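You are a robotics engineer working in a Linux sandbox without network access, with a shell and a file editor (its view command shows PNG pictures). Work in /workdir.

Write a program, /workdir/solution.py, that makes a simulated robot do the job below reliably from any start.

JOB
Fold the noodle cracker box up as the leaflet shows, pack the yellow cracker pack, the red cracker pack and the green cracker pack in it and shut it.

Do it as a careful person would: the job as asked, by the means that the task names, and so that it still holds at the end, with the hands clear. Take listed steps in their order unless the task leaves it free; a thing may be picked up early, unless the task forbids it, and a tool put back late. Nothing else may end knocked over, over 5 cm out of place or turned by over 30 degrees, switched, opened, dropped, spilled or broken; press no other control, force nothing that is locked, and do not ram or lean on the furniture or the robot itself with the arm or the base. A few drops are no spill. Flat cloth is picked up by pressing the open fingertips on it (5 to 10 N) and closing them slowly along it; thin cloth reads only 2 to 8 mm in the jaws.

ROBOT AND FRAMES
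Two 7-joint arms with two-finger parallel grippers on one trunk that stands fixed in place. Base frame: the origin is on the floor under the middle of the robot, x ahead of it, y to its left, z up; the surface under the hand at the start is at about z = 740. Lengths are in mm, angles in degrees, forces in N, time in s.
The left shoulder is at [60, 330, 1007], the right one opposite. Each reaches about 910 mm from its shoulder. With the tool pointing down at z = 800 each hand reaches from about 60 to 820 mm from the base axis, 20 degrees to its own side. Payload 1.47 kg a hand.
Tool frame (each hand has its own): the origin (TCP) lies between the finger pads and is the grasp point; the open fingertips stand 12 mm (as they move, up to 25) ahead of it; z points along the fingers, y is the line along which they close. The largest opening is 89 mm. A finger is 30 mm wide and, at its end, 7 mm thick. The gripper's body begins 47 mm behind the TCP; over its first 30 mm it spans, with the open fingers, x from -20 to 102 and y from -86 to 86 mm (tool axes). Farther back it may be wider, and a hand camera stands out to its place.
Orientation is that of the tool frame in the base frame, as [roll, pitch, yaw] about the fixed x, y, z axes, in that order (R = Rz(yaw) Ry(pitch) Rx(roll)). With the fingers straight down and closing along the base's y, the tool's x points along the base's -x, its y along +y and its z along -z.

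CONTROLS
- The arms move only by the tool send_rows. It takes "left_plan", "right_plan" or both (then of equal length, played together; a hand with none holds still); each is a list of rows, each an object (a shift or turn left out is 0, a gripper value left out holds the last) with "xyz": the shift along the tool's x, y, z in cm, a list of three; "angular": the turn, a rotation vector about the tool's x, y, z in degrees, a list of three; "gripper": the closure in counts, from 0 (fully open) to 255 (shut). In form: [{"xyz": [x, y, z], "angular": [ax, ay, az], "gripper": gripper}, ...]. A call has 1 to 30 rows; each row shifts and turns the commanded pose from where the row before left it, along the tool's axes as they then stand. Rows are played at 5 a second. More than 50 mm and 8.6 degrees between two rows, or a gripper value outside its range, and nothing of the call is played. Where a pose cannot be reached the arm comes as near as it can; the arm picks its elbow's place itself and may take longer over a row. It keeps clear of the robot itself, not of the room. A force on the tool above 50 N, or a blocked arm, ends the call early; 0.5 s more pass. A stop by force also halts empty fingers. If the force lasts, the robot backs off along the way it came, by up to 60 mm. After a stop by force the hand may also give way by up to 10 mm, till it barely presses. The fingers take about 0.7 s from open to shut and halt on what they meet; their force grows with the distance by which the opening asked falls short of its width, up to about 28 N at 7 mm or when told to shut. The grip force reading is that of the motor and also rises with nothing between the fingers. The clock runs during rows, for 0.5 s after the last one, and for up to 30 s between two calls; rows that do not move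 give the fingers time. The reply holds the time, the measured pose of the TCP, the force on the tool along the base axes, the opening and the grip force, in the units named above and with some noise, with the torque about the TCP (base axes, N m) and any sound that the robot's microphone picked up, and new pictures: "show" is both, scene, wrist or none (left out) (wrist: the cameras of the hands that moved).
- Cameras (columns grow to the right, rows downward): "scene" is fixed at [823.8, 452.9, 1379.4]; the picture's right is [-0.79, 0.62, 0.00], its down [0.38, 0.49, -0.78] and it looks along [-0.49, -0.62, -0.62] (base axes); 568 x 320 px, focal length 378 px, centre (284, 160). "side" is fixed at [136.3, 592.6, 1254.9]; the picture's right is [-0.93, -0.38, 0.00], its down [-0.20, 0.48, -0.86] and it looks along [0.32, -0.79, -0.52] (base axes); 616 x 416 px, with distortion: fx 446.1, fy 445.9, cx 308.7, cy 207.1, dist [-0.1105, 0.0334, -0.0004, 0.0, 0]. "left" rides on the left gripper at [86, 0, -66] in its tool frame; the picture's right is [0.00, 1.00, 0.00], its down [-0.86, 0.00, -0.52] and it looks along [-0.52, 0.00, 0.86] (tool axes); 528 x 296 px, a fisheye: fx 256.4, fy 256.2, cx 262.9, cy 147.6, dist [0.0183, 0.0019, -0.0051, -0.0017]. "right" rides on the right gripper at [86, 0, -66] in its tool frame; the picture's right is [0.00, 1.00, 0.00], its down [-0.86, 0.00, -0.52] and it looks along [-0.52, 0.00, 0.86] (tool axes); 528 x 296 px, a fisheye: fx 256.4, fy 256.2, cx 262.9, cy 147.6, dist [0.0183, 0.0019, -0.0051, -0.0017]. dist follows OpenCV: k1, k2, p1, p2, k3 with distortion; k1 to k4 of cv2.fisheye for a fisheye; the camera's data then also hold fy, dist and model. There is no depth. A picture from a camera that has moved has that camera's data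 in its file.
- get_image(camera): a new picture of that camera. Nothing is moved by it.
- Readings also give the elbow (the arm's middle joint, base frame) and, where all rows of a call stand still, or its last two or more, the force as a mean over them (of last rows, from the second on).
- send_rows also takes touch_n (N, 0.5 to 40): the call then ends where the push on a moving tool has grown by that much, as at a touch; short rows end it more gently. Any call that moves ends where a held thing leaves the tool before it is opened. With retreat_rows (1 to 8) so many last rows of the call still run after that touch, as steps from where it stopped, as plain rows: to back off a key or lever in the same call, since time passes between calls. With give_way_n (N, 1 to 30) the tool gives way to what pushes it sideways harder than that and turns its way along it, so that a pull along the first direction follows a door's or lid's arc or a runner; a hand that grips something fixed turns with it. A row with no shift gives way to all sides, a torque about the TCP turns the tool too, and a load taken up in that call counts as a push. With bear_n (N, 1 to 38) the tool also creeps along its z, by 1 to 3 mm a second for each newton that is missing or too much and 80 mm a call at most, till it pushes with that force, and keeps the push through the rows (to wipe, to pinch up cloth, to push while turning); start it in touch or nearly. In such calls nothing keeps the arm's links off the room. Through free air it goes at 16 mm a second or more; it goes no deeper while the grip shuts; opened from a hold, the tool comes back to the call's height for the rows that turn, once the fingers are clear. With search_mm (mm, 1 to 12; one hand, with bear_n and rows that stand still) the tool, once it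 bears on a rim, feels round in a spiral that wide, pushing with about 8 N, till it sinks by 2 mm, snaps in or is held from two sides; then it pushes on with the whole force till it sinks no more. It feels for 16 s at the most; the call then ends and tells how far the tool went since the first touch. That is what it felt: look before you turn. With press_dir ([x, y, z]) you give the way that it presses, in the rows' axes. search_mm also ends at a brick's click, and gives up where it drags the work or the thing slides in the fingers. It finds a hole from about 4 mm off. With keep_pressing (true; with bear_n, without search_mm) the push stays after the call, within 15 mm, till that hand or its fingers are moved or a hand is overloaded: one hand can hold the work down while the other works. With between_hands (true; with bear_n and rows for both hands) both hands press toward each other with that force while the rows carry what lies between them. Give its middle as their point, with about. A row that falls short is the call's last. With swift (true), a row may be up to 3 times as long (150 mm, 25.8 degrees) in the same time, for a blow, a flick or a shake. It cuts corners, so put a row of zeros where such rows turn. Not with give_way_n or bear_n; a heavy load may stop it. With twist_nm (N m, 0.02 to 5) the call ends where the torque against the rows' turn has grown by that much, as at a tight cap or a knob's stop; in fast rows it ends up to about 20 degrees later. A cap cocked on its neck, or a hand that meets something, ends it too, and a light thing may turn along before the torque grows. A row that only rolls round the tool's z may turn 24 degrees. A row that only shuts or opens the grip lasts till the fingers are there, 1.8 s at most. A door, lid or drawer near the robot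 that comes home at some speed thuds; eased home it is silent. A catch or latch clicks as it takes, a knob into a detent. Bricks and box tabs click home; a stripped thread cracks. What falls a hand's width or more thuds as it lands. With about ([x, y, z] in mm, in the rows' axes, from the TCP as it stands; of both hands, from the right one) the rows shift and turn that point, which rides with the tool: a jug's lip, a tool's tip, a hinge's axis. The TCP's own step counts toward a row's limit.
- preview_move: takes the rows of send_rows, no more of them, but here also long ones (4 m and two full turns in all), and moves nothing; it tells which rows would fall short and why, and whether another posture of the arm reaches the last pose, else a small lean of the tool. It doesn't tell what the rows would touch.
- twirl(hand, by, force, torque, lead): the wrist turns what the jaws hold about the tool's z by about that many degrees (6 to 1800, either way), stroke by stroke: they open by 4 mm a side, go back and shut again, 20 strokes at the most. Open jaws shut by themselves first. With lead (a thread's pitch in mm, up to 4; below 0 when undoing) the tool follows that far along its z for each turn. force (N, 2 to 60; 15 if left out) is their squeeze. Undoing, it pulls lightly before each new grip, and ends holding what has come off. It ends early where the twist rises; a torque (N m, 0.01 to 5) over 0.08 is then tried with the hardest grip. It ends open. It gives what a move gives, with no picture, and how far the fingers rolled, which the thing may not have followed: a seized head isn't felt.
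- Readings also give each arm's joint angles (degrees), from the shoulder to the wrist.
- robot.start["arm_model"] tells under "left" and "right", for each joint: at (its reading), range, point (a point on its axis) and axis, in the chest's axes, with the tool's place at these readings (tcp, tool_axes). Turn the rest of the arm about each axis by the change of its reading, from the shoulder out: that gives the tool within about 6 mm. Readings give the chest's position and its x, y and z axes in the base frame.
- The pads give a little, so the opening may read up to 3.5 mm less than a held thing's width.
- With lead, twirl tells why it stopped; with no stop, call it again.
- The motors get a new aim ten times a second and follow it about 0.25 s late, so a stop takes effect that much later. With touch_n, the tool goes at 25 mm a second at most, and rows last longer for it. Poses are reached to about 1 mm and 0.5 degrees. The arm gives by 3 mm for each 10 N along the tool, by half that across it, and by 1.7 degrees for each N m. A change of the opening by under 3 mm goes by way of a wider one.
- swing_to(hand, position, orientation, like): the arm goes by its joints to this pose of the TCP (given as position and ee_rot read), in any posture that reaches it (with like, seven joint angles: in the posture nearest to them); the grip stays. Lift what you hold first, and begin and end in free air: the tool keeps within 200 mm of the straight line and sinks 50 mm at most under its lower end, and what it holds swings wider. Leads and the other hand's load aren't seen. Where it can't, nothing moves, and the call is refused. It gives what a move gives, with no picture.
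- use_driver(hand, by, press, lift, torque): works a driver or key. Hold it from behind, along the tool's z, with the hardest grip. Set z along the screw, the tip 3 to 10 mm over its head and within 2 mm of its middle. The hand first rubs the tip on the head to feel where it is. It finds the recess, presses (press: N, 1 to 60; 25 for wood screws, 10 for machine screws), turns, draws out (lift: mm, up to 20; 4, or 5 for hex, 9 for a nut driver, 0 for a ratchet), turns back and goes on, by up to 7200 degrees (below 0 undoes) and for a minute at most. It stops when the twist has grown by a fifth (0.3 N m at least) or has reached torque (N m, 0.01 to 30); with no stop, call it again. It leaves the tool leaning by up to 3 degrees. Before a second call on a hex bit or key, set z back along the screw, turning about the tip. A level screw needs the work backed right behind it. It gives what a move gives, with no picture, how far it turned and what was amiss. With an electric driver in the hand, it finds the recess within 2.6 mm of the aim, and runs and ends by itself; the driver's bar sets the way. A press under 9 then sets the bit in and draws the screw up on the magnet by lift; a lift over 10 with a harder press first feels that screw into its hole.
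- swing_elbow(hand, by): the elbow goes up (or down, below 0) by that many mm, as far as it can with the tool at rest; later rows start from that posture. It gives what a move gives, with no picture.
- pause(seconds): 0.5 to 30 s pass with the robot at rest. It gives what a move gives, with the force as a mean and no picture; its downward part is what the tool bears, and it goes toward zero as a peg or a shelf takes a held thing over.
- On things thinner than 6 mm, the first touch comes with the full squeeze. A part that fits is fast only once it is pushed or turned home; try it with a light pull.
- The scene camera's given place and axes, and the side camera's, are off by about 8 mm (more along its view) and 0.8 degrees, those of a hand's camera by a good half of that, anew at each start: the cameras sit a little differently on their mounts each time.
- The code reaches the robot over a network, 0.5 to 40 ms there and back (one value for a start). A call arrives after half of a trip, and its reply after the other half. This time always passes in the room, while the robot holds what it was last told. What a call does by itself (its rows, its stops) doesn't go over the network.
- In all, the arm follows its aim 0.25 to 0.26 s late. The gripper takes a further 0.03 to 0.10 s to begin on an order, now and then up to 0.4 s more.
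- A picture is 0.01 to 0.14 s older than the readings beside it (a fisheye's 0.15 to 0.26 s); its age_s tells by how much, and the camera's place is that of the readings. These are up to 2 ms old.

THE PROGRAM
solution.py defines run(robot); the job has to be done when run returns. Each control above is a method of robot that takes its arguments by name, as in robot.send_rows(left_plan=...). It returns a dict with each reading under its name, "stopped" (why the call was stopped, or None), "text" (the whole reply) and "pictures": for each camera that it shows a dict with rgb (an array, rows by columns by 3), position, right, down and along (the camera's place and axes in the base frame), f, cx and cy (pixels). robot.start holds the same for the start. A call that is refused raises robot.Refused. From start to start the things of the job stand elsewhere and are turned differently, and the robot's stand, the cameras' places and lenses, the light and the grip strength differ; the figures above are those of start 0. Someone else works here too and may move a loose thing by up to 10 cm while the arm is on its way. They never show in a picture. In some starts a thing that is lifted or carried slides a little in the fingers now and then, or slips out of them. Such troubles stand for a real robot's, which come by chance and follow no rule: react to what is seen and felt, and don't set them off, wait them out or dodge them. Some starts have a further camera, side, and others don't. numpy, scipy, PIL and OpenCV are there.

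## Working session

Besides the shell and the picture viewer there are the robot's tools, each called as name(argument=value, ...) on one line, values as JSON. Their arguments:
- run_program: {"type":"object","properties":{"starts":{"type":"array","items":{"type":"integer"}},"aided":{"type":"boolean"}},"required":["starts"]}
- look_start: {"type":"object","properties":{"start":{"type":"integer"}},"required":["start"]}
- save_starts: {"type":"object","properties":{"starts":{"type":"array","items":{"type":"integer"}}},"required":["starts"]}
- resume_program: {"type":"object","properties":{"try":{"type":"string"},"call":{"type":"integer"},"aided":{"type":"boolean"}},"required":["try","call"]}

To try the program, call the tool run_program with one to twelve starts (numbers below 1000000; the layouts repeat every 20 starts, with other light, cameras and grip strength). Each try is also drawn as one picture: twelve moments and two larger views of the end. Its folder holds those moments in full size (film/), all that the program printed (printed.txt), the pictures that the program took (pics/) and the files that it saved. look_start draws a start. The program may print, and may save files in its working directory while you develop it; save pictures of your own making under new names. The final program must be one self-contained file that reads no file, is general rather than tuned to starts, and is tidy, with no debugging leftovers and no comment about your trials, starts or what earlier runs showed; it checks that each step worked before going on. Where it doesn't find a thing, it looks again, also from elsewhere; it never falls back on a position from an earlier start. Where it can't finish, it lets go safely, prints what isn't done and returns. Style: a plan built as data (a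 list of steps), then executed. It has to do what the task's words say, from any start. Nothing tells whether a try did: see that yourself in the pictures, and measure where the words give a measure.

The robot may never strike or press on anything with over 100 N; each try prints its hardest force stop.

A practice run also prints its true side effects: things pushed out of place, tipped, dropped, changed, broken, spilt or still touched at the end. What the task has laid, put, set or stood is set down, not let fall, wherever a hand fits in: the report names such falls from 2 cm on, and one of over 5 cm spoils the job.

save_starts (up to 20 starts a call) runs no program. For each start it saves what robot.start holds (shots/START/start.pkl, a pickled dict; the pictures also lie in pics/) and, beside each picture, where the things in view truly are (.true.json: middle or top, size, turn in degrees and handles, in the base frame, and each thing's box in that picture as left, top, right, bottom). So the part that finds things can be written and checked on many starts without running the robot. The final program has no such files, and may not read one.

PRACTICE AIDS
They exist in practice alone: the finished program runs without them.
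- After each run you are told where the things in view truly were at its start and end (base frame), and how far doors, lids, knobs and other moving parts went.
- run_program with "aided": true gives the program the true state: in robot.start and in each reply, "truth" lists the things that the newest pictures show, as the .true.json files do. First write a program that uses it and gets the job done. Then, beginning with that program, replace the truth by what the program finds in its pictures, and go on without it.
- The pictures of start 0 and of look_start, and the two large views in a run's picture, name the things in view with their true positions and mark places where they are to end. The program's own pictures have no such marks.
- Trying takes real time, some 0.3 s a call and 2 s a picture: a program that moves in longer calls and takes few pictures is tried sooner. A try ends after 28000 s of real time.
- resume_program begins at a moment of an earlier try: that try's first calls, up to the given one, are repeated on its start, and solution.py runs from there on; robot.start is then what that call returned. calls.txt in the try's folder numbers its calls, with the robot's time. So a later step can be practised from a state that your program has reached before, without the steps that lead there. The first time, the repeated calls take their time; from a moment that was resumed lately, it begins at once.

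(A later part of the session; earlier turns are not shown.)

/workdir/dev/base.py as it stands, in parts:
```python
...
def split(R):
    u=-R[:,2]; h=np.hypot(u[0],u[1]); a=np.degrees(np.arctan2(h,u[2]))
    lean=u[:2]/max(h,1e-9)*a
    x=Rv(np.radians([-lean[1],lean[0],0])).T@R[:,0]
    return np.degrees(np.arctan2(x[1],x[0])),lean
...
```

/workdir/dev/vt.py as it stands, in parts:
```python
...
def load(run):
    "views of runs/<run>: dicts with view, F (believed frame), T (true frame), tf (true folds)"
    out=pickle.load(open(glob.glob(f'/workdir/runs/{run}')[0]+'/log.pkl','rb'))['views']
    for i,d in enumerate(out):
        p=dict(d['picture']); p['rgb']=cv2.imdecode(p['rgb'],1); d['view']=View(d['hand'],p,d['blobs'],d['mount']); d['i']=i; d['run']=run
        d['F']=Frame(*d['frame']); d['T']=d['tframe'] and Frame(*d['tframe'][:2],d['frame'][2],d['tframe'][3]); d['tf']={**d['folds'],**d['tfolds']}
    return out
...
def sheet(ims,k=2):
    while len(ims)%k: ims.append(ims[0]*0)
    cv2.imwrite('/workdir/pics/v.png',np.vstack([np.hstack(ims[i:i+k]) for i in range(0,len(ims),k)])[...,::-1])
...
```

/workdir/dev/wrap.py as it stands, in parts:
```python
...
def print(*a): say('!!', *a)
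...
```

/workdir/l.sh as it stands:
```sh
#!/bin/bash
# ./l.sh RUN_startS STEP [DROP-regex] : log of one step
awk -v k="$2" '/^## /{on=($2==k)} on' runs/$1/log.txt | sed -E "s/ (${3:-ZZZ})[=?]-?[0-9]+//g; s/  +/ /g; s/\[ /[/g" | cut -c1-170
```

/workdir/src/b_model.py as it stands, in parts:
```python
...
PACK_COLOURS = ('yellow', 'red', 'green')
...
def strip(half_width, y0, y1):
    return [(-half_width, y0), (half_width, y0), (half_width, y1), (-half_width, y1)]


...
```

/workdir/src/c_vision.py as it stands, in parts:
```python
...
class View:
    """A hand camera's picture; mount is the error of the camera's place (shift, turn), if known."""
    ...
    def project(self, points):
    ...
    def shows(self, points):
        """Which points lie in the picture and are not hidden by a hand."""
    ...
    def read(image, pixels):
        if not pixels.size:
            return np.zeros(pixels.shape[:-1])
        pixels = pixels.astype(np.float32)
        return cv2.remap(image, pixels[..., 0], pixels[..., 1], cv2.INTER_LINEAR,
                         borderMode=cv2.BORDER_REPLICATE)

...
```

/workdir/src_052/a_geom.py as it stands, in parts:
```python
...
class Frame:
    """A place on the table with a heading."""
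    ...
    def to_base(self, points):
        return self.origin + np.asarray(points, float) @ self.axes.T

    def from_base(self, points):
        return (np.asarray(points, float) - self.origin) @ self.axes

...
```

View /workdir/pics/v.png

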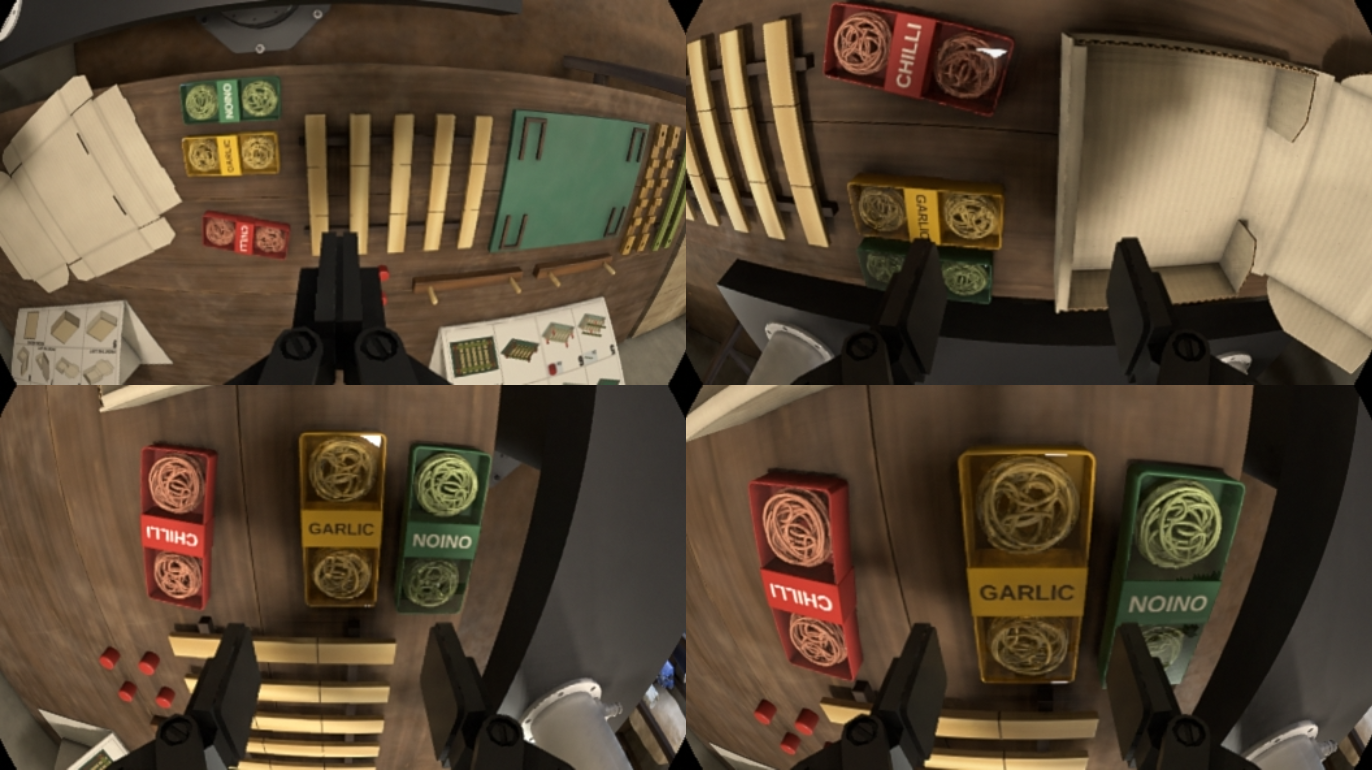

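save_starts(starts=[100,101,102,103,104,105,106,107,108,109,110,111,112,113,114,115,116,117,118,119])

```text
shots/100: start.pkl, pics/000_scene.true.json, pics/000_right.true.json, pics/000_left.true.json, pics/000_side.true.json
shots/101: start.pkl, pics/000_scene.true.json, pics/000_right.true.json, pics/000_left.true.json, pics/000_side.true.json
shots/102: start.pkl, pics/000_scene.true.json, pics/000_right.true.json, pics/000_left.true.json, pics/000_side.true.json
shots/103: start.pkl, pics/000_scene.true.json, pics/000_right.true.json, pics/000_left.true.json, pics/000_side.true.json
shots/104: start.pkl, pics/000_scene.true.json, pics/000_right.true.json, pics/000_left.true.json, pics/000_side.true.json
shots/105: start.pkl, pics/000_scene.true.json, pics/000_right.true.json, pics/000_left.true.json, pics/000_side.true.json
shots/106: start.pkl, pics/000_scene.true.json, pics/000_right.true.json, pics/000_left.true.json, pics/000_side.true.json
shots/107: start.pkl, pics/000_scene.true.json, pics/000_right.true.json, pics/000_left.true.json, pics/000_side.true.json
shots/108: start.pkl, pics/000_scene.true.json, pics/000_right.true.json, pics/000_left.true.json, pics/000_side.true.json
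shots/109: start.pkl, pics/000_scene.true.json, pics/000_right.true.json, pics/000_left.true.json, pics/000_side.true.json
shots/110: start.pkl, pics/000_scene.true.json, pics/000_right.true.json, pics/000_left.true.json, pics/000_side.true.json
shots/111: start.pkl, pics/000_scene.true.json, pics/000_right.true.json, pics/000_left.true.json, pics/000_side.true.json
shots/112: start.pkl, pics/000_scene.true.json, pics/000_right.true.json, pics/000_left.true.json, pics/000_side.true.json
shots/113: start.pkl, pics/000_scene.true.json, pics/000_right.true.json, pics/000_left.true.json, pics/000_side.true.json
shots/114: start.pkl, pics/000_scene.true.json, pics/000_right.true.json, pics/000_left.true.json, pics/000_side.true.json
shots/115: start.pkl, pics/000_scene.true.json, pics/000_right.true.json, pics/000_left.true.json, pics/000_side.true.json
shots/116: start.pkl, pics/000_scene.true.json, pics/000_right.true.json, pics/000_left.true.json, pics/000_side.true.json
shots/117: start.pkl, pics/000_scene.true.json, pics/000_right.true.json, pics/000_left.true.json, pics/000_side.true.json
shots/118: start.pkl, pics/000_scene.true.json, pics/000_right.true.json, pics/000_left.true.json, pics/000_side.true.json
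shots/119: start.pkl, pics/000_scene.true.json, pics/000_right.true.json, pics/000_left.true.json, pics/000_side.true.json
```

```bash
cd /workdir && ls shots/0 shots/0/pics; python3 -c "
import json
d=json.load(open('shots/0/pics/000_left.true.json'))
print(type(d))
for t in (d if isinstance(d,list) else d['things']): print(str(t)[:260])
" | head -30
```

```text
shots/0:
pics
start.pkl

shots/0/pics:
000_left.json
000_left.png
000_left.true.json
000_right.json
000_right.png
000_right.true.json
000_scene.json
000_scene.png
000_scene.true.json
000_side.json
000_side.png
000_side.true.json
<class 'dict'>
{'name': 'noodle cracker box', 'centre': [450.0, -268.0, 741.0], 'size': [203.0, 173.0, 3.0], 'yaw': 148.0, 'tilt': 0, 'foot_top_z': [740.0, 743.0], 'box': [37, 33, 121, 167]}
{'name': 'yellow cracker pack', 'centre': [365.0, 56.0, 750.0], 'size': [125.0, 52.0, 20.0], 'yaw': -15.0, 'tilt': 0, 'foot_top_z': [740.0, 760.0], 'box': [195, 10, 247, 98]}
{'name': 'noodle cracker box inside', 'top': [449.0, -269.0, 743.0], 'size': [176.0, 136.0], 'yaw': 148.0}
{'name': 'red cracker pack', 'centre': [417.0, 181.0, 750.0], 'size': [125.0, 52.0, 20.0], 'yaw': 22.0, 'tilt': 0, 'foot_top_z': [740.0, 760.0], 'box': [273, 44, 328, 128]}
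{'name': 'green cracker pack', 'centre': [625.0, 97.0, 750.0], 'size': [125.0, 52.0, 20.0], 'yaw': -157.0, 'tilt': 0, 'foot_top_z': [740.0, 760.0], 'box': [225, 160, 274, 217]}
{'name': 'noodle cracker box right front ear', 'centre': [403.0, -106.0, 741.0], 'handles': [[418.0, -89.0, 741.0]], 'moves': 'turns', 'axis': [0.85, -0.53, 0.0], 'pivot': [386.0, -130.0, 741.0], 'now': -0.0, 'shut_open': [90.0, 0.0], 'box': [113, 61, 150, 102
{'name': 'noodle cracker box front wall', 'centre': [508.0, -174.0, 741.0], 'moves': 'turns', 'axis': [0.85, -0.53, 0.0], 'pivot': [495.0, -194.0, 741.0], 'now': -0.0, 'shut_open': [90.0, 0.0], 'box': [95, 85, 138, 178]}
{'name': 'noodle cracker box right side', 'centre': [343.0, -201.0, 741.0], 'moves': 'turns', 'axis': [0.53, 0.85, 0.0], 'pivot': [363.0, -214.0, 741.0], 'now': 0.0, 'shut_open': [90.0, 0.0], 'box': [42, 8, 130, 96]}
{'name': 'noodle cracker box wall top', 'centre': [523.0, -150.0, 741.0], 'moves': 'turns', 'axis': [0.85, -0.53, 0.0], 'pivot': [521.0, -153.0, 741.0], 'now': -0.0, 'shut_open': [90.0, 0.0], 'box': [113, 101, 139, 177]}
{'name': 'noodle cracker box inner wall', 'centre': [537.0, -128.0, 741.0], 'handles': [[545.0, -114.0, 741.0]], 'moves': 'turns', 'axis': [0.85, -0.53, 0.0], 'pivot': [524.0, -148.0, 741.0], 'now': -0.0, 'shut_open': [90.0, 0.0], 'box': [116, 101, 163, 186]}
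{'name': 'bamboo slat', 'centre': [405.0, 292.0, 756.0], 'size': [200.0, 24.0, 8.0], 'yaw': 0.0, 'tilt': 0, 'foot_top_z': [752.0, 760.0], 'box': [346, 20, 394, 141]}
{'name': 'noodle cracker box right back ear', 'centre': [285.0, -295.0, 741.0], 'handles': [[277.0, -314.0, 741.0]], 'moves': 'turns', 'axis': [-0.85, 0.53, 0.0], 'pivot': [298.0, -271.0, 741.0], 'now': 0.0, 'shut_open': [90.0, 0.0], 'box': [27, 16, 56, 56]}
{'name': 'noodle cracker box back wall', 'centre': [391.0, -362.0, 741.0], 'moves': 'turns', 'axis': [-0.85, 0.53, 0.0], 'pivot': [404.0, -341.0, 741.0], 'now': -0.0, 'shut_open': [90.0, 0.0], 'box': [21, 35, 50, 131]}
{'name': 'noodle cracker box left front ear', 'centre': [616.0, -239.0, 741.0], 'handles': [[619.0, -214.0, 741.0]], 'moves': 'turns', 'axis': [0.85, -0.53, 0.0], 'pivot': [601.0, -264.0, 741.0], 'now': -0.0, 'shut_open': [90.0, 0.0], 'box': [91, 166, 117, 189
{'name': 'noodle cracker box left side', 'centre': [556.0, -334.0, 741.0], 'moves': 'turns', 'axis': [-0.53, -0.85, 0.0], 'pivot': [536.0, -321.0, 741.0], 'now': 0.0, 'shut_open': [90.0, 0.0], 'box': [38, 130, 94, 180]}
{'name': 'bamboo slat', 'centre': [405.0, 346.0, 756.0], 'size': [200.0, 24.0, 8.0], 'yaw': 0.0, 'tilt': 0, 'foot_top_z': [752.0, 760.0], 'box': [371, 23, 424, 141]}
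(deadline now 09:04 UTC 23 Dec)
flap 172+4s -> rest 100; wing 159+3s -> 93. reverse bending >14deg loses set. 033 call 340 = wings 93/97 + flap 100, flat. Pushing the lid corner with virgin BW folds LID only (BW 16). -> raise BW by pinching the near wing.
wing pinch raise works (e21; BW rest 36). box shoots away if unbraced at phi=65 -> L must press on front wall's top corner all the way. 036 call 360 = BW creased, R behind lid, L pinching
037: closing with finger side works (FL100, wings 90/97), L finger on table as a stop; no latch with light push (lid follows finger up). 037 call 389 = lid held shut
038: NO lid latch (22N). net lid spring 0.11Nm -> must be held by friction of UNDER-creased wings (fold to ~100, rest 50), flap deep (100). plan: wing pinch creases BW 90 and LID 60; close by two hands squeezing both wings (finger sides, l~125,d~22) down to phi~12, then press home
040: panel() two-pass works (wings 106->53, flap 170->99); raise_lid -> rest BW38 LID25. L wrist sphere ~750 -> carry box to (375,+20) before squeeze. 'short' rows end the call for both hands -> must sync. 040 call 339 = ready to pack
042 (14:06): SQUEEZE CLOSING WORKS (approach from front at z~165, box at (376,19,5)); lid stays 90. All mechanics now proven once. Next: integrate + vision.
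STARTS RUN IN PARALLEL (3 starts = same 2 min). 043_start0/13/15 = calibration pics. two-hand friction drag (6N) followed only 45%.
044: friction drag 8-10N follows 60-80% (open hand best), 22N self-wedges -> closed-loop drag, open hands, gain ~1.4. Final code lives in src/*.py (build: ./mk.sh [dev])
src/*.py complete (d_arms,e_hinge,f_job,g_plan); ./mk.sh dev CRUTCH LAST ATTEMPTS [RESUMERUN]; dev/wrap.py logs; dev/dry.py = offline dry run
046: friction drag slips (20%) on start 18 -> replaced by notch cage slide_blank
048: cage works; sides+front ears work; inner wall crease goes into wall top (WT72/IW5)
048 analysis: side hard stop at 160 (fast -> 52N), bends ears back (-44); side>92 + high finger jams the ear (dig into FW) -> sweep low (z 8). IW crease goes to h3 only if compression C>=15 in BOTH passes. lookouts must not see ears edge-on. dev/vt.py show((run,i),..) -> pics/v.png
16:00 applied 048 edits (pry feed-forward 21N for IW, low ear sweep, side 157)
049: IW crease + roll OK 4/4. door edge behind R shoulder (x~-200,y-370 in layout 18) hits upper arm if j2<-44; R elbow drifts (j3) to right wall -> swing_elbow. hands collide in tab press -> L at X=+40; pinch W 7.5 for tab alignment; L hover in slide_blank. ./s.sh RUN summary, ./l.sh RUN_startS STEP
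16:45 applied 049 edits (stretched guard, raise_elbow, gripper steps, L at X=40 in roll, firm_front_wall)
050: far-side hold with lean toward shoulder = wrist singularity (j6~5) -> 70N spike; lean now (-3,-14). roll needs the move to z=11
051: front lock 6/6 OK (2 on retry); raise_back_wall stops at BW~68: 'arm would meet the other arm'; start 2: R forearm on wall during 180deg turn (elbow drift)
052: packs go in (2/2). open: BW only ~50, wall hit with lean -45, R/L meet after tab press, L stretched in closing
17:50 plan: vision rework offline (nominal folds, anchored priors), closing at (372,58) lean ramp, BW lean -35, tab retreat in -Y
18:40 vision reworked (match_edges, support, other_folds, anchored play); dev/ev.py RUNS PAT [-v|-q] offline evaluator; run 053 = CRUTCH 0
```

```bash
cd /workdir && cat > dev/col.py <<'E'
exec(open('/workdir/dev/vt.py').read())
import json,os
def shots():
    for s in sorted(int(x) for x in os.listdir('/workdir/shots')):
        st=pickle.load(open(f'/workdir/shots/{s}/start.pkl','rb'))
        th={}
        for cam in ('scene','side','right','left'):
            f=f'/workdir/shots/{s}/pics/000_{cam}.true.json'
            if os.path.exists(f):
                for t in json.load(open(f))['things']: th.setdefault(t['name'],t)
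        b=th['noodle cracker box']; T=Frame(*b['centre'][:2],740,b['yaw']%360-180)
        packs={c:Frame(*th[c+' cracker pack']['centre'][:2],740,th[c+' cracker pack']['yaw']) for c in PACK_COLOURS if c+' cracker pack' in th}
        yield s,st,T,packs
def sample(v,pts):
    ok=v.shows(pts); px=v.project(pts)[ok]
    return v.rgb[np.int32(px[:,1]+.5),np.int32(px[:,0]+.5)]
if __name__=='__main__':
  for s,st,T,packs in shots():
    line=f'{s:3d}'
    for hand in ('left','right'):
        v=View(hand,st['pictures'][hand],[],None)
        g=np.array([(x,y,3) for x in range(-90,91,10) for y in range(-250,170,10)],float)
        c=sample(v,T.to_base(g))
        if len(c): m=np.median(c,0); line+=f' {hand[0]} n{len(c):3d} G{m[1]:4.0f} r/g {m[0]/m[1]:.2f} b/g {m[2]/m[1]:.2f} sat{np.mean(c.max(1)>250):.2f}'
    gaps=[]
    for a in packs:
        pts=[packs[a].to_base([(x,sg*26,0) for x in (-15,0,15)]) for sg in (1,-1)]
        for p in pts:
            d=999
            for b in packs:
                if b!=a:
                    q=abs(packs[b].from_base(p))[:,:2]-(62.5,26); d=min(d,np.linalg.norm(np.maximum(q,0),axis=1).min())
            if d<30: gaps.append(f'{a}:{d:.0f}')
    print(line,*gaps)
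E
python3 dev/col.py
```

```text
  0 l n726 G 211 r/g 1.11 b/g 0.80 sat0.17 r n725 G 205 r/g 1.06 b/g 0.84 sat0.00
  1 l n203 G 208 r/g 1.07 b/g 0.83 sat0.00 r n652 G 199 r/g 1.02 b/g 0.85 sat0.00
  2 l n477 G 189 r/g 1.09 b/g 0.83 sat0.00 r n746 G 171 r/g 1.11 b/g 0.82 sat0.00
  3 l n704 G 214 r/g 1.09 b/g 0.86 sat0.04 r n690 G 206 r/g 1.04 b/g 0.88 sat0.00
  4 l n360 G 188 r/g 1.10 b/g 0.84 sat0.00 r n745 G 174 r/g 1.10 b/g 0.81 sat0.00
  5 l n460 G 190 r/g 1.11 b/g 0.84 sat0.00 r n770 G 168 r/g 1.07 b/g 0.83 sat0.00
  6 l n718 G 176 r/g 1.15 b/g 0.79 sat0.00 r n792 G 190 r/g 1.11 b/g 0.80 sat0.00
  7 l n382 G 182 r/g 1.12 b/g 0.80 sat0.00 r n727 G 166 r/g 1.08 b/g 0.82 sat0.00
  8 l n444 G 197 r/g 1.11 b/g 0.84 sat0.00 r n798 G 170 r/g 1.13 b/g 0.83 sat0.00
  9 l n587 G 162 r/g 1.08 b/g 0.85 sat0.00 r n638 G 175 r/g 1.10 b/g 0.83 sat0.00
 10 l n518 G 183 r/g 1.12 b/g 0.79 sat0.00 r n296 G 175 r/g 1.17 b/g 0.78 sat0.00
 11 l n421 G 207 r/g 1.03 b/g 0.85 sat0.00 r n780 G 179 r/g 1.13 b/g 0.80 sat0.00
 12 l n441 G 234 r/g 1.08 b/g 0.81 sat0.66 r n638 G 220 r/g 1.10 b/g 0.81 sat0.00
 13 l n794 G 237 r/g 1.07 b/g 0.85 sat0.53 r n739 G 230 r/g 1.06 b/g 0.86 sat0.06 yellow:17 green:17
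 14 l n459 G 205 r/g 1.13 b/g 0.81 sat0.00 r n798 G 214 r/g 1.13 b/g 0.80 sat0.28
 15 l n489 G 193 r/g 1.06 b/g 0.85 sat0.00 r n508 G 176 r/g 1.05 b/g 0.85 sat0.00
 16 l n797 G 195 r/g 1.08 b/g 0.81 sat0.00 r n392 G 192 r/g 1.15 b/g 0.79 sat0.00
 17 l n262 G 204 r/g 1.15 b/g 0.80 sat0.00 r n 50 G 203 r/g 1.15 b/g 0.80 sat0.12
 18 l n785 G 213 r/g 1.12 b/g 0.82 sat0.21 r n562 G 215 r/g 1.07 b/g 0.83 sat0.06
 19 l n309 G 183 r/g 1.09 b/g 0.85 sat0.00 r n550 G 194 r/g 1.08 b/g 0.87 sat0.00
100 l n595 G 168 r/g 1.11 b/g 0.82 sat0.00 r n725 G 153 r/g 1.04 b/g 0.86 sat0.00
101 l n527 G 179 r/g 1.11 b/g 0.83 sat0.00 r n463 G 189 r/g 1.09 b/g 0.87 sat0.00
102 l n798 G 238 r/g 1.07 b/g 0.84 sat0.62 r n724 G 192 r/g 1.14 b/g 0.82 sat0.00
103 l n599 G 184 r/g 1.09 b/g 0.80 sat0.00 r n663 G 232 r/g 1.09 b/g 0.81 sat0.52
104 l n419 G 197 r/g 1.07 b/g 0.85 sat0.00 r n717 G 184 r/g 1.10 b/g 0.84 sat0.00
105 l n700 G 195 r/g 1.09 b/g 0.82 sat0.00 r n764 G 200 r/g 1.11 b/g 0.81 sat0.00
106 l n797 G 189 r/g 1.17 b/g 0.78 sat0.01 r n798 G 158 r/g 1.13 b/g 0.80 sat0.00
107 l n615 G 208 r/g 1.14 b/g 0.79 sat0.06 r n452 G 192 r/g 1.14 b/g 0.80 sat0.00
108 l n778 G 208 r/g 1.10 b/g 0.84 sat0.20 r n798 G 201 r/g 1.11 b/g 0.83 sat0.09
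109 l n784 G 188 r/g 1.09 b/g 0.85 sat0.00 r n654 G 190 r/g 1.08 b/g 0.83 sat0.00
110 l n469 G 209 r/g 1.09 b/g 0.85 sat0.00 r n477 G 209 r/g 1.11 b/g 0.84 sat0.01
111 l n678 G 166 r/g 1.11 b/g 0.79 sat0.00 r n798 G 177 r/g 1.10 b/g 0.80 sat0.00
112 l n439 G 212 r/g 1.09 b/g 0.83 sat0.03 r n571 G 183 r/g 1.08 b/g 0.83 sat0.00
113 l n542 G 253 r/g 1.01 b/g 0.85 sat0.82 r n784 G 255 r/g 1.00 b/g 1.00 sat0.81 yellow:17 green:17
114 l n798 G 180 r/g 1.12 b/g 0.81 sat0.00 r n798 G 188 r/g 1.10 b/g 0.81 sat0.00
115 l n774 G 176 r/g 1.04 b/g 0.86 sat0.00 r n798 G 191 r/g 1.09 b/g 0.85 sat0.00
116 l n798 G 188 r/g 1.13 b/g 0.82 sat0.00 r n798 G 193 r/g 1.11 b/g 0.83 sat0.00
117 l n276 G 185 r/g 1.11 b/g 0.81 sat0.00 r n722 G 171 r/g 1.11 b/g 0.82 sat0.00
118 l n465 G 166 r/g 1.13 b/g 0.86 sat0.00 r n779 G 183 r/g 1.05 b/g 0.86 sat0.00
119 l n584 G 178 r/g 1.13 b/g 0.80 sat0.00 r n311 G 183 r/g 1.13 b/g 0.79 sat0.00
```

```bash
cd /workdir && cat > /tmp/t.py <<'E'
exec(open('/workdir/dev/col.py').read().split("if __name__")[0])
g=np.array([(x,y,3) for x in range(-90,91,10) for y in range(-250,170,10)],float)
for run in ['053_start22','053_start33','053_start25','053_start27','053_start30','053_start38']:
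    D=load(run); line=run
    for d in D[:14]:
        if d['T'] is None: continue
        c=sample(d['view'],d['T'].to_base(g))
        if len(c)>20: m=np.median(c,0); line+=f" | {d['hand'][0]}{m[1]:.0f} {m[0]/m[1]:.2f} {m[2]/m[1]:.2f}"
    print(line)
ims=[]
for s,st,T,packs in shots():
    if s in (113,102,103,12,106,115):
        for h in ('left','right'): ims.append(np.asarray(st['pictures'][h]['rgb']))
sheet(ims,4)
E
python3 /tmp/t.py
```

```text
053_start22 | l192 1.31 0.72 | l167 1.32 0.71 | l181 1.32 0.71 | l161 1.32 0.71 | l180 1.32 0.72 | l153 1.33 0.71 | l177 1.32 0.71 | l172 1.31 0.71 | l180 1.31 0.71 | l157 1.32 0.71 | l180 1.32 0.71 | l177 1.32 0.71
053_start33 | l173 1.12 0.80 | r178 1.13 0.81 | r171 1.14 0.81 | r161 1.14 0.81 | r147 1.15 0.80 | r147 1.14 0.80 | r152 1.14 0.80 | l139 1.13 0.78 | l143 1.12 0.77 | l157 1.13 0.79 | l127 1.14 0.78 | r176 1.14 0.81 | r178 1.14 0.81 | r172 1.14 0.81
053_start25 | l255 1.00 0.92 | r254 1.00 0.85 | r214 1.09 0.82 | r221 1.09 0.82 | r197 1.09 0.82 | r211 1.09 0.82 | r190 1.10 0.82 | r203 1.09 0.82 | r222 1.09 0.82 | l239 1.06 0.83 | l224 1.08 0.82 | l217 1.08 0.82 | l212 1.08 0.82 | r224 1.10 0.82
053_start27 | l209 1.07 0.84 | l191 1.09 0.83 | r207 1.07 0.84 | r207 1.09 0.83 | r195 1.09 0.83 | r190 1.09 0.83 | r190 1.09 0.82 | r204 1.09 0.83 | r207 1.09 0.83 | r170 1.09 0.82 | r206 1.09 0.83 | r196 1.08 0.83 | l161 1.11 0.81 | l144 1.11 0.81
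053_start30 | l198 1.11 0.82 | l185 1.10 0.82 | r179 1.14 0.79 | r156 1.14 0.78 | r164 1.14 0.78 | r170 1.14 0.78 | r167 1.14 0.78 | r172 1.14 0.78 | l145 1.12 0.79 | l146 1.12 0.79 | l159 1.11 0.79 | l122 1.13 0.78 | r122 1.17 0.76 | r118 1.17 0.75
053_start38 | l212 1.11 0.83 | r199 1.12 0.80 | r194 1.11 0.80 | r197 1.12 0.80 | r182 1.12 0.79 | r180 1.12 0.80 | r186 1.12 0.80 | l170 1.14 0.81 | l175 1.14 0.81 | l160 1.14 0.80 | l170 1.14 0.81 | r238 1.07 0.81 | r219 1.10 0.81 | r224 1.11 0.81
```

View /workdir/pics/v.png

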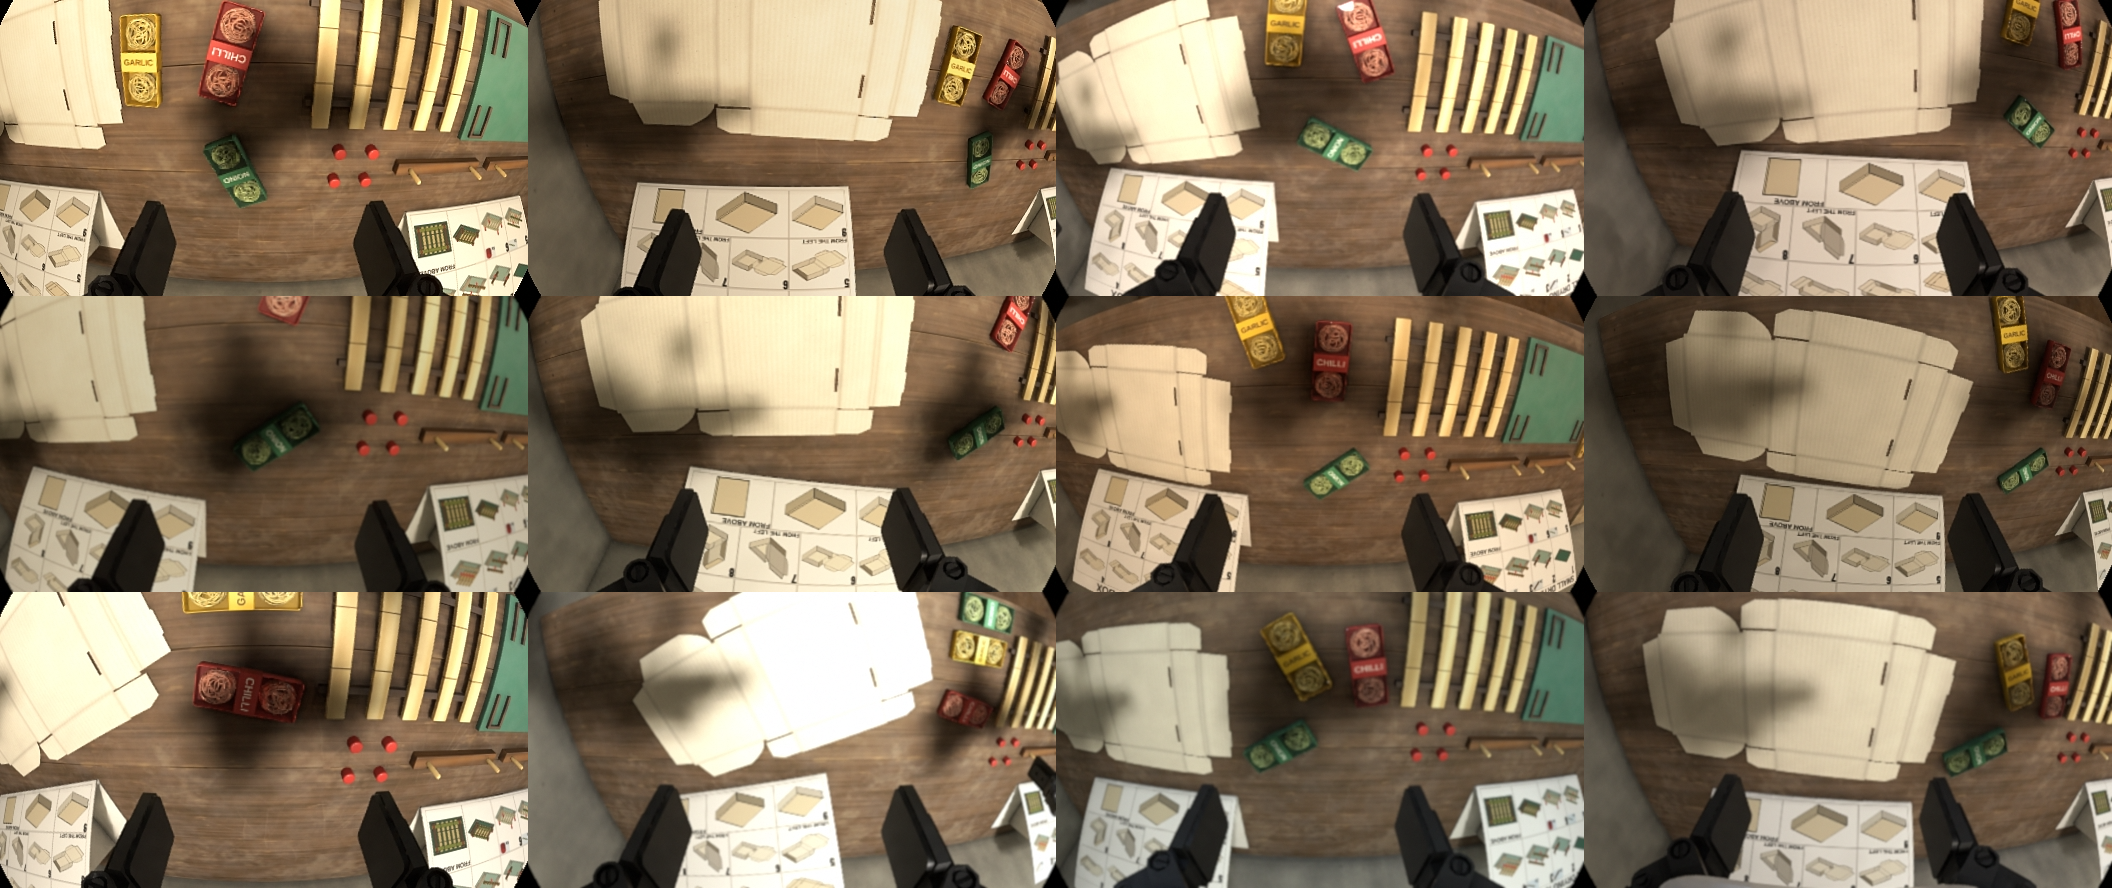

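```bash
cd /workdir && for r in 38 25; do echo == $r; python3 - <<E
import re
last=None
for l in open('runs/053_start$r/log.txt'):
    m=re.search(r'WT=(\d+)',l)
    if l.startswith('##'): step=l[:30]
    if m and int(m.group(1))>60 and m.group(1)!=last:
        last=m.group(1); print(re.sub(r' box.*?(?=WT)',' ',l.strip())[:130].split(' NBE')[0].split(' BW')[0])
E
done; ./l.sh 053_start38 23 | cut -c1-150
```

```text
== 38
255  357 press_tabs_:1316 L[42.1 81.5  5.9] F[ 0.9 -0.2  6.1] w9 R[-66.3  84.   52.4] F[-3.8 -1.  21.7] w0 WT=68 IW=112
256  358 press_tabs_:1316 L[42.1 81.4  3.7] F[0.9 0.7 7.4] w9 R[-66.2  83.9  52.1] F[-7.5 -1.3 26.7] w0 WT=70 IW=110
257  359 press_tabs_:1316 L[42.  81.4  3. ] F[0.9 3.8 9. ] w9 R[-66.2  83.9  51.5] F[-4.7 -2.4 30.4] w0 WT=76 IW=104
258  360 press_tabs_:1316 L[42.1 81.3  2.7] F[0.1 2.2 8.2] w10 R[-66.1  83.9  50.8] F[-8.  -3.2 39.2] w0 WT=82 IW=99
259  362 press_tabs_:1320 L[42.2 80.6  1.9] F[ 2.  -0.   6.3] w13 R[-66.   84.1  50.8] F[-9.2 -2.6 39.2] w0 WT=83 IW=98
261  364 press_tabs_:1320 L[42.3 80.6  1.9] F[1.  0.8 6. ] w13 R[-65.8  84.4  50.6] F[-8.5 -2.8 41.5] w0 WT=84 IW=96
264  371 withdraw:1012    L[42.2 79.7  2. ] F[ 1.7 -0.7  6.6] w28 WT=83 IW=96
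278  391 carry_box:1146   L[ 1.3 84.6 19. ] F[-1.6  0.2  0.4] w10 WT=82
279  393 withdraw:1012    L[ 1.3 84.7 19.2] F[ 0.1 -0.2 -0.1] w28 WT=81
295  418 fold_ear:1237    R[-95.1 -57.5  20.5] F[-0.4 -0.4 -0.8] w15 WT=80
311  444 withdraw:1012    L[-0.2 84.6 18.4] F[-0.1  0.2 -0.1] w28 WT=78
466  654 withdraw:1012    L[50.7 85.4 18.4] F[-0.  -0.  -0.1] w28 WT=76
588  822 withdraw:1012    L[ 0.5 83.1 27.6] F[0.4 0.1 0.1] w28 WT=74
627  900 keep_pressi:747  L[ 0.9 84.4 51.1] F[-7.1  1.2 28.6] w0 WT=79
629  903 withdraw:1014    L[-3.  88.2 69.7] F[ 0.1 -0.4  0.2] w0 WT=78
== 25
258  356 press_tabs_:1316 L[41.6 82.2  8.2] F[ 0.  -0.7  6.4] w10 R[-65.2  84.1  53.3] F[-3.9 -0.3 15.4] w0 WT=62 IW=118
259  357 press_tabs_:1316 L[41.2 82.5  4.9] F[0.6 0.9 7.2] w10 R[-65.1  84.1  51.8] F[-2.1 -2.  18.4] w0 WT=78 IW=102
260  358 press_tabs_:1316 L[41.6 82.2  3.2] F[ 1.  -0.4  7. ] w10 R[-65.   84.1  51.5] F[-2.  -2.5 24. ] w0 WT=80 IW=100
262  361 press_tabs_:1320 L[41.4 80.9  2.3] F[-0.7 -0.3  8.9] w13 R[-65.   84.2  51.3] F[-5.8 -2.2 34.4] w0 WT=81 IW=98
263  362 press_tabs_:1320 L[41.4 80.9  2.3] F[-0.6 -1.1  7.6] w13 R[-65.   84.3  51.1] F[-3.8 -2.3 35.2] w0 WT=82 IW=97
264  364 press_tabs_:1321 L[41.5 80.9  2.3] F[-0.4 -0.5  8.6] w13 R[-64.9  84.4  51. ] F[-3.8 -1.8 36.3] w0 WT=83 IW=97
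265  367 press_tabs_:1322 R[ -79.  -111.5   98.1] F[0.9 0.4 0.5] w0 WT=82 IW=97
279  389 carry_box:1146   L[ 1.6 84.  18.3] F[ 0.5 -0.2  0.3] w10 WT=81
280  390 withdraw:1012    L[ 1.7 84.1 18.5] F[0.3 0.2 0.2] w28 WT=80
304  428 fold_ear:1236    R[141.2 -78.1  62.4] F[-0.1 -0.8 -0.9] w61 WT=79
312  443 withdraw:1012    L[-0.8 83.2 18.5] F[0.1 0.1 0.1] w28 WT=78
423  585 find_box:961     R[   1.2 -313.1   99.2] F[-0.8  0.2 -0.4] w70 WT=77
466  654 withdraw:1012    L[50.1 84.3 15.8] F[-0.2 -0.1  0.3] w28 WT=76
585  812 withdraw:1012    L[ 1.5 82.7 25.2] F[ 0.2  0.1 -0.2] w28 WT=74
624  890 keep_pressi:747  L[ 2.9 83.6 51. ] F[-2.7  0.4 28.4] w0 WT=78
## 23 press the front wall firm call 619 t 882 frame [375.4 64.4 740. ] 6.0 box[-0.2 1.6]0 WT=74 NBE=90 FBE?90 BW=90 LID=89 NW=88 FWG?88 FL=100
620 887 clear_hands:1042 L[0.3 130.2 150.5] F[0.1 -0.2 0.4] w0 R[-19.3 -218.6 149.1] F[-0.7 0.3 0.3] w0 box[-0.2 1.6]0 WT=74 NBE=90 FBE?90 BW=90 LID=8
621 889 clear_hands:1042 L[0.4 130.8 150.2] F[0.3 0.7 -0.5] w0 R[-18.3 -218.8 149.3] F[-0. 0.5 0. ] w0 box[-0.2 1.6]0 WT=74 NBE=90 FBE?90 BW=90 LID=89
622 891 clear_hands:1042 L[0.4 130.5 150.3] F[0.8 -0.5 0.6] w0 R[-18.3 -218.9 149.4] F[0.5 -0.3 -0.7] w0 box[-0.2 1.6]0 WT=74 NBE=90 FBE?90 BW=90 LID=
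623 894 clear_hands:1042 L[0.6 130.7 150.3] F[-0.4 -0.3 0.4] w0 R[-18.9 -218.7 150. ] F[-0.1 0.7 -0.2] w0 box[-0.2 1.6]0 WT=74 NBE=90 FBE?90 BW=90 LID
624 894 clear_hands:1042 L[0.5 130.5 150.1] F[-0.2 0.2 0.1] w0 R[-19.5 -219.3 150. ] F[0.4 -0.3 -0.2] w0 box[-0.2 1.6]0 WT=74 NBE=90 FBE?90 BW=90 LID=
625 896 firm_front_:1533 L[-0.3 85. 57. ] F[-0.2 0.3 1. ] w0 box[-0.2 1.6]0 WT=74 NBE?90 FBE?90 BW?90 LID=89 NW=88 FWG=88 FL=100
626 897 firm_front_:1533 L[-0.1 86.3 57.1] F[-0.7 0.1 0.4] w0 box[-0.2 1.6]0 WT=74 NBE?90 FBE?90 BW?90 LID=89 NW=88 FWG=88 FL=100
627 900 keep_pressi:747 L[0.9 84.4 51.1] F[-7.1 1.2 28.6] w0 box[-0.2 1.6]0 WT=79 NBE?90 FBE?90 BW?90 LID=89 NW=88 FWG=88 FL=100
628 902 firm_front_:1535 L[1.1 84.3 51.1] F[-7. 1.8 29.5] w0 R[-19.9 -219.3 150.3] F[0.2 -0.1 0. ] w0 box[-0.3 0.6]0 WT=79 NBE?90 FBE?90 BW?90 LID=89 
629 903 withdraw:1014 L[-3. 88.2 69.7] F[0.1 -0.4 0.2] w0 box[-0.3 0.6]0 WT=78 NBE?90 FBE?90 BW?90 LID=89 NW=88 FWG=88 FL=100
630 904 withdraw:1015 L[-2.6 88.6 150.8] F[-0.8 0.2 1. ] w0 box[-0.3 0.6]0 WT=78 NBE?90 FBE?90 BW=90 LID=89 NW=88 FWG=88 FL=100
631 905 find_box:961 L[70.6 60.2 148.8] F[-0.4 0.7 0.3] w70 box[-0.3 0.6]0 WT=78 NBE?90 FBE=90 BW=90 LID=89 NW?88 FWG=88 FL=100
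 V75 l share 0.97 n196 0.6s err[0.9 0.4]-0.1 BW92(90) FWG*89(88) LID90(89)
633 907 clear_hands:1042 L[0.6 129.9 150.9] F[-0.4 0.1 0.1] w0 R[-19.4 -219.8 150.2] F[-0.8 0.5 -0.4] w0 box[-0.9 -0.4]0 WT=78 NBE=90 FBE?90 BW=90 LID
634 909 find_box:961 R[-36. -163.7 154.8] F[0.3 -0.3 0.3] w21 box[-0.9 -0.4]0 WT=78 NBE=90 FBE=90 BW=90 LID=89 NW?88 FWG?88 FL=100
635 912 find_box:961 R[-52.9 -108.8 159.3] F[0.3 -0.7 -0.6] w43 box[-0.9 -0.4]0 WT=78 NBE=90 FBE?90 BW=90 LID=89 NW=88 FWG?88 FL=100
636 914 find_box:961 R[-69.2 -51.6 164.7] F[0.2 -0.6 0. ] w64 box[-0.9 -0.4]0 WT=78 NBE=90 FBE?90 BW=90 LID=89 NW=88 FWG?88 FL=100
637 916 find_box:961 R[-86.3 3.2 169.8] F[1.2 -0.3 0.3] w86 box[-0.9 -0.4]0 WT=78 NBE=90 FBE?90 BW?90 LID=89 NW=88 FWG?88 FL=100
638 917 find_box:961 R[-88.5 10.7 168.9] F[-0.4 -0.1 0.3] w86 box[-0.9 -0.4]0 WT=78 NBE=90 FBE?90 BW?90 LID=89 NW=88 FWG?88 FL=100
 V76 r share 0.93 n162 0.6s err[1.3 -1.1]-0.3 BW91 LID90(89) NW*89(88)
!! The box is packed and shut.
```

```bash
cd /workdir && cat > /tmp/t.py <<'E'
import pickle,glob,numpy as np,re
for f in sorted(glob.glob('/workdir/runs/0[45]*/log.pkl')):
    try: V=pickle.load(open(f,'rb'))['views']
    except Exception as e: continue
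    last={}; ev=[]; lb=None
    for i,d in enumerate(V):
        for c,(p,t) in d.get('tpacks',{}).items():
            if c in last and np.hypot(p[0]-last[c][0],p[1]-last[c][1])>6 and p[2]<741: ev.append(f"V{i} {d['where']} {c} {np.subtract(p,last[c])[[0,1,3]]}")
            last[c]=p
        if d['tframe'] and d['frame'][0] and np.hypot(d['tframe'][0]-d['frame'][0],d['tframe'][1]-d['frame'][1])>16: ev.append(f"V{i} {d['where']} box off {np.round(np.subtract(d['tframe'],d['frame'])[[0,1,3]])}")
    print(f.split('/')[-2],len(V),ev)
E
python3 /tmp/t.py; grep -l -i 'moved by\|someone\|slipped\|slid' runs/*/printed.txt | head; cat runs/053_start38/calls.txt | head -3
```

```text
045_start1 0 []
045_start13 0 []
045_start16 0 []
045_start18 0 []
045_start2 0 []
045_start8 0 []
046_start18 37 ['V2 find_box:886 box off [ 28. -19. -15.]', 'V3 find_box:886 box off [ 35. -18. -16.]', 'V4 find_box:886 box off [ 36. -12. -14.]', 'V5 find_box:886 box off [ 38. -10. -13.]', 'V6 find_box:886 box off [ 36. -10. -12.]', 'V7 find_box:886 box off [ 34.  -9. -11.]', 'V8 find_box:886 box off [ 33.  -9. -10.]', 'V9 find_box:886 box off [ 31.  -8. -10.]', 'V10 find_box:886 box off [31. -6. -9.]', 'V12 find_box:886 box off [25. -4. -8.]', 'V13 find_box:886 box off [24. -5. -8.]', 'V14 find_box:886 box off [22. -4. -7.]', 'V15 find_box:886 box off [21. -4. -7.]', 'V16 find_box:886 box off [20. -5. -7.]', 'V17 find_box:886 box off [18. -5. -6.]', 'V18 find_box:886 box off [18. -5. -6.]', 'V19 find_box:886 box off [17. -5. -6.]', 'V20 find_box:886 box off [17. -5. -5.]', 'V22 find_box:886 box off [15. -5. -5.]']
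047_start1 11 []
047_start13 3 []
047_start16 15 []
047_start18 12 []
047_start2 12 []
047_start8 12 []
048_start1 29 ['V19 find_box:888 box off [ 21. -29.   0.]']
048_start13 24 ['V20 find_box:888 box off [ 18. -11.  -4.]', 'V23 find_box:888 box off [ 25. -29.  -3.]']
048_start16 33 ['V23 find_box:888 box off [ 22. -17.  -3.]']
048_start18 22 []
048_start2 35 ['V14 find_box:888 box off [28. -3. -3.]', 'V25 find_box:888 box off [ 20. -18.  -4.]']
048_start8 26 []
049_start1 31 ['V28 find_box:897 box off [23. 17. -1.]']
049_start13 30 ['V27 find_box:897 box off [ 2. 29. -1.]']
049_start16 30 []
049_start18 12 []
049_start2 3 []
049_start8 49 []
050_start1 16 []
050_start13 17 []
050_start16 20 []
050_start18 18 ['V2 find_box:921 box off [13. 20. -7.]']
050_start2 30 []
050_start8 17 []
051_start1 51 ['V45 find_box:922 yellow [13. 19. -5.]', 'V45 find_box:922 box off [ 39.  41. -11.]']
051_start13 54 ['V48 find_box:922 red [ 64. -20.   1.]', 'V49 find_box:922 yellow [3. 6. 1.]', 'V49 find_box:922 red [ 5. 11.  6.]', 'V49 find_box:922 box off [34. 39. -7.]']
051_start16 54 ['V49 find_box:922 yellow [10. 16. -7.]', 'V49 find_box:922 box off [31. 49. -4.]']
051_start18 54 ['V2 find_box:922 box off [15. 19. -7.]', 'V49 find_box:922 green [22. 16. 13.]', 'V49 find_box:922 box off [ 56.  50. -18.]']
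051_start2 49 []
051_start8 52 ['V2 find_box:922 box off [13. 11. -5.]', 'V47 find_box:922 yellow [2. 9. 6.]', 'V47 find_box:922 box off [ 49.  58. -11.]']
052_start13 29 []
052_start18 73 []
052_start2 73 []
052_start8 51 []
053_start22 12 []
053_start25 78 ['V2 find_box:962 box off [16. 18. -8.]']
053_start27 78 ['V3 find_box:962 box off [11. 27. -9.]', 'V5 find_box:962 box off [ 5. 15. -5.]']
053_start30 73 []
053_start33 58 []
053_start38 77 []
1 1.2 s send_rows
2 2.6 s swing_to
3 3.4 s send_rows
```

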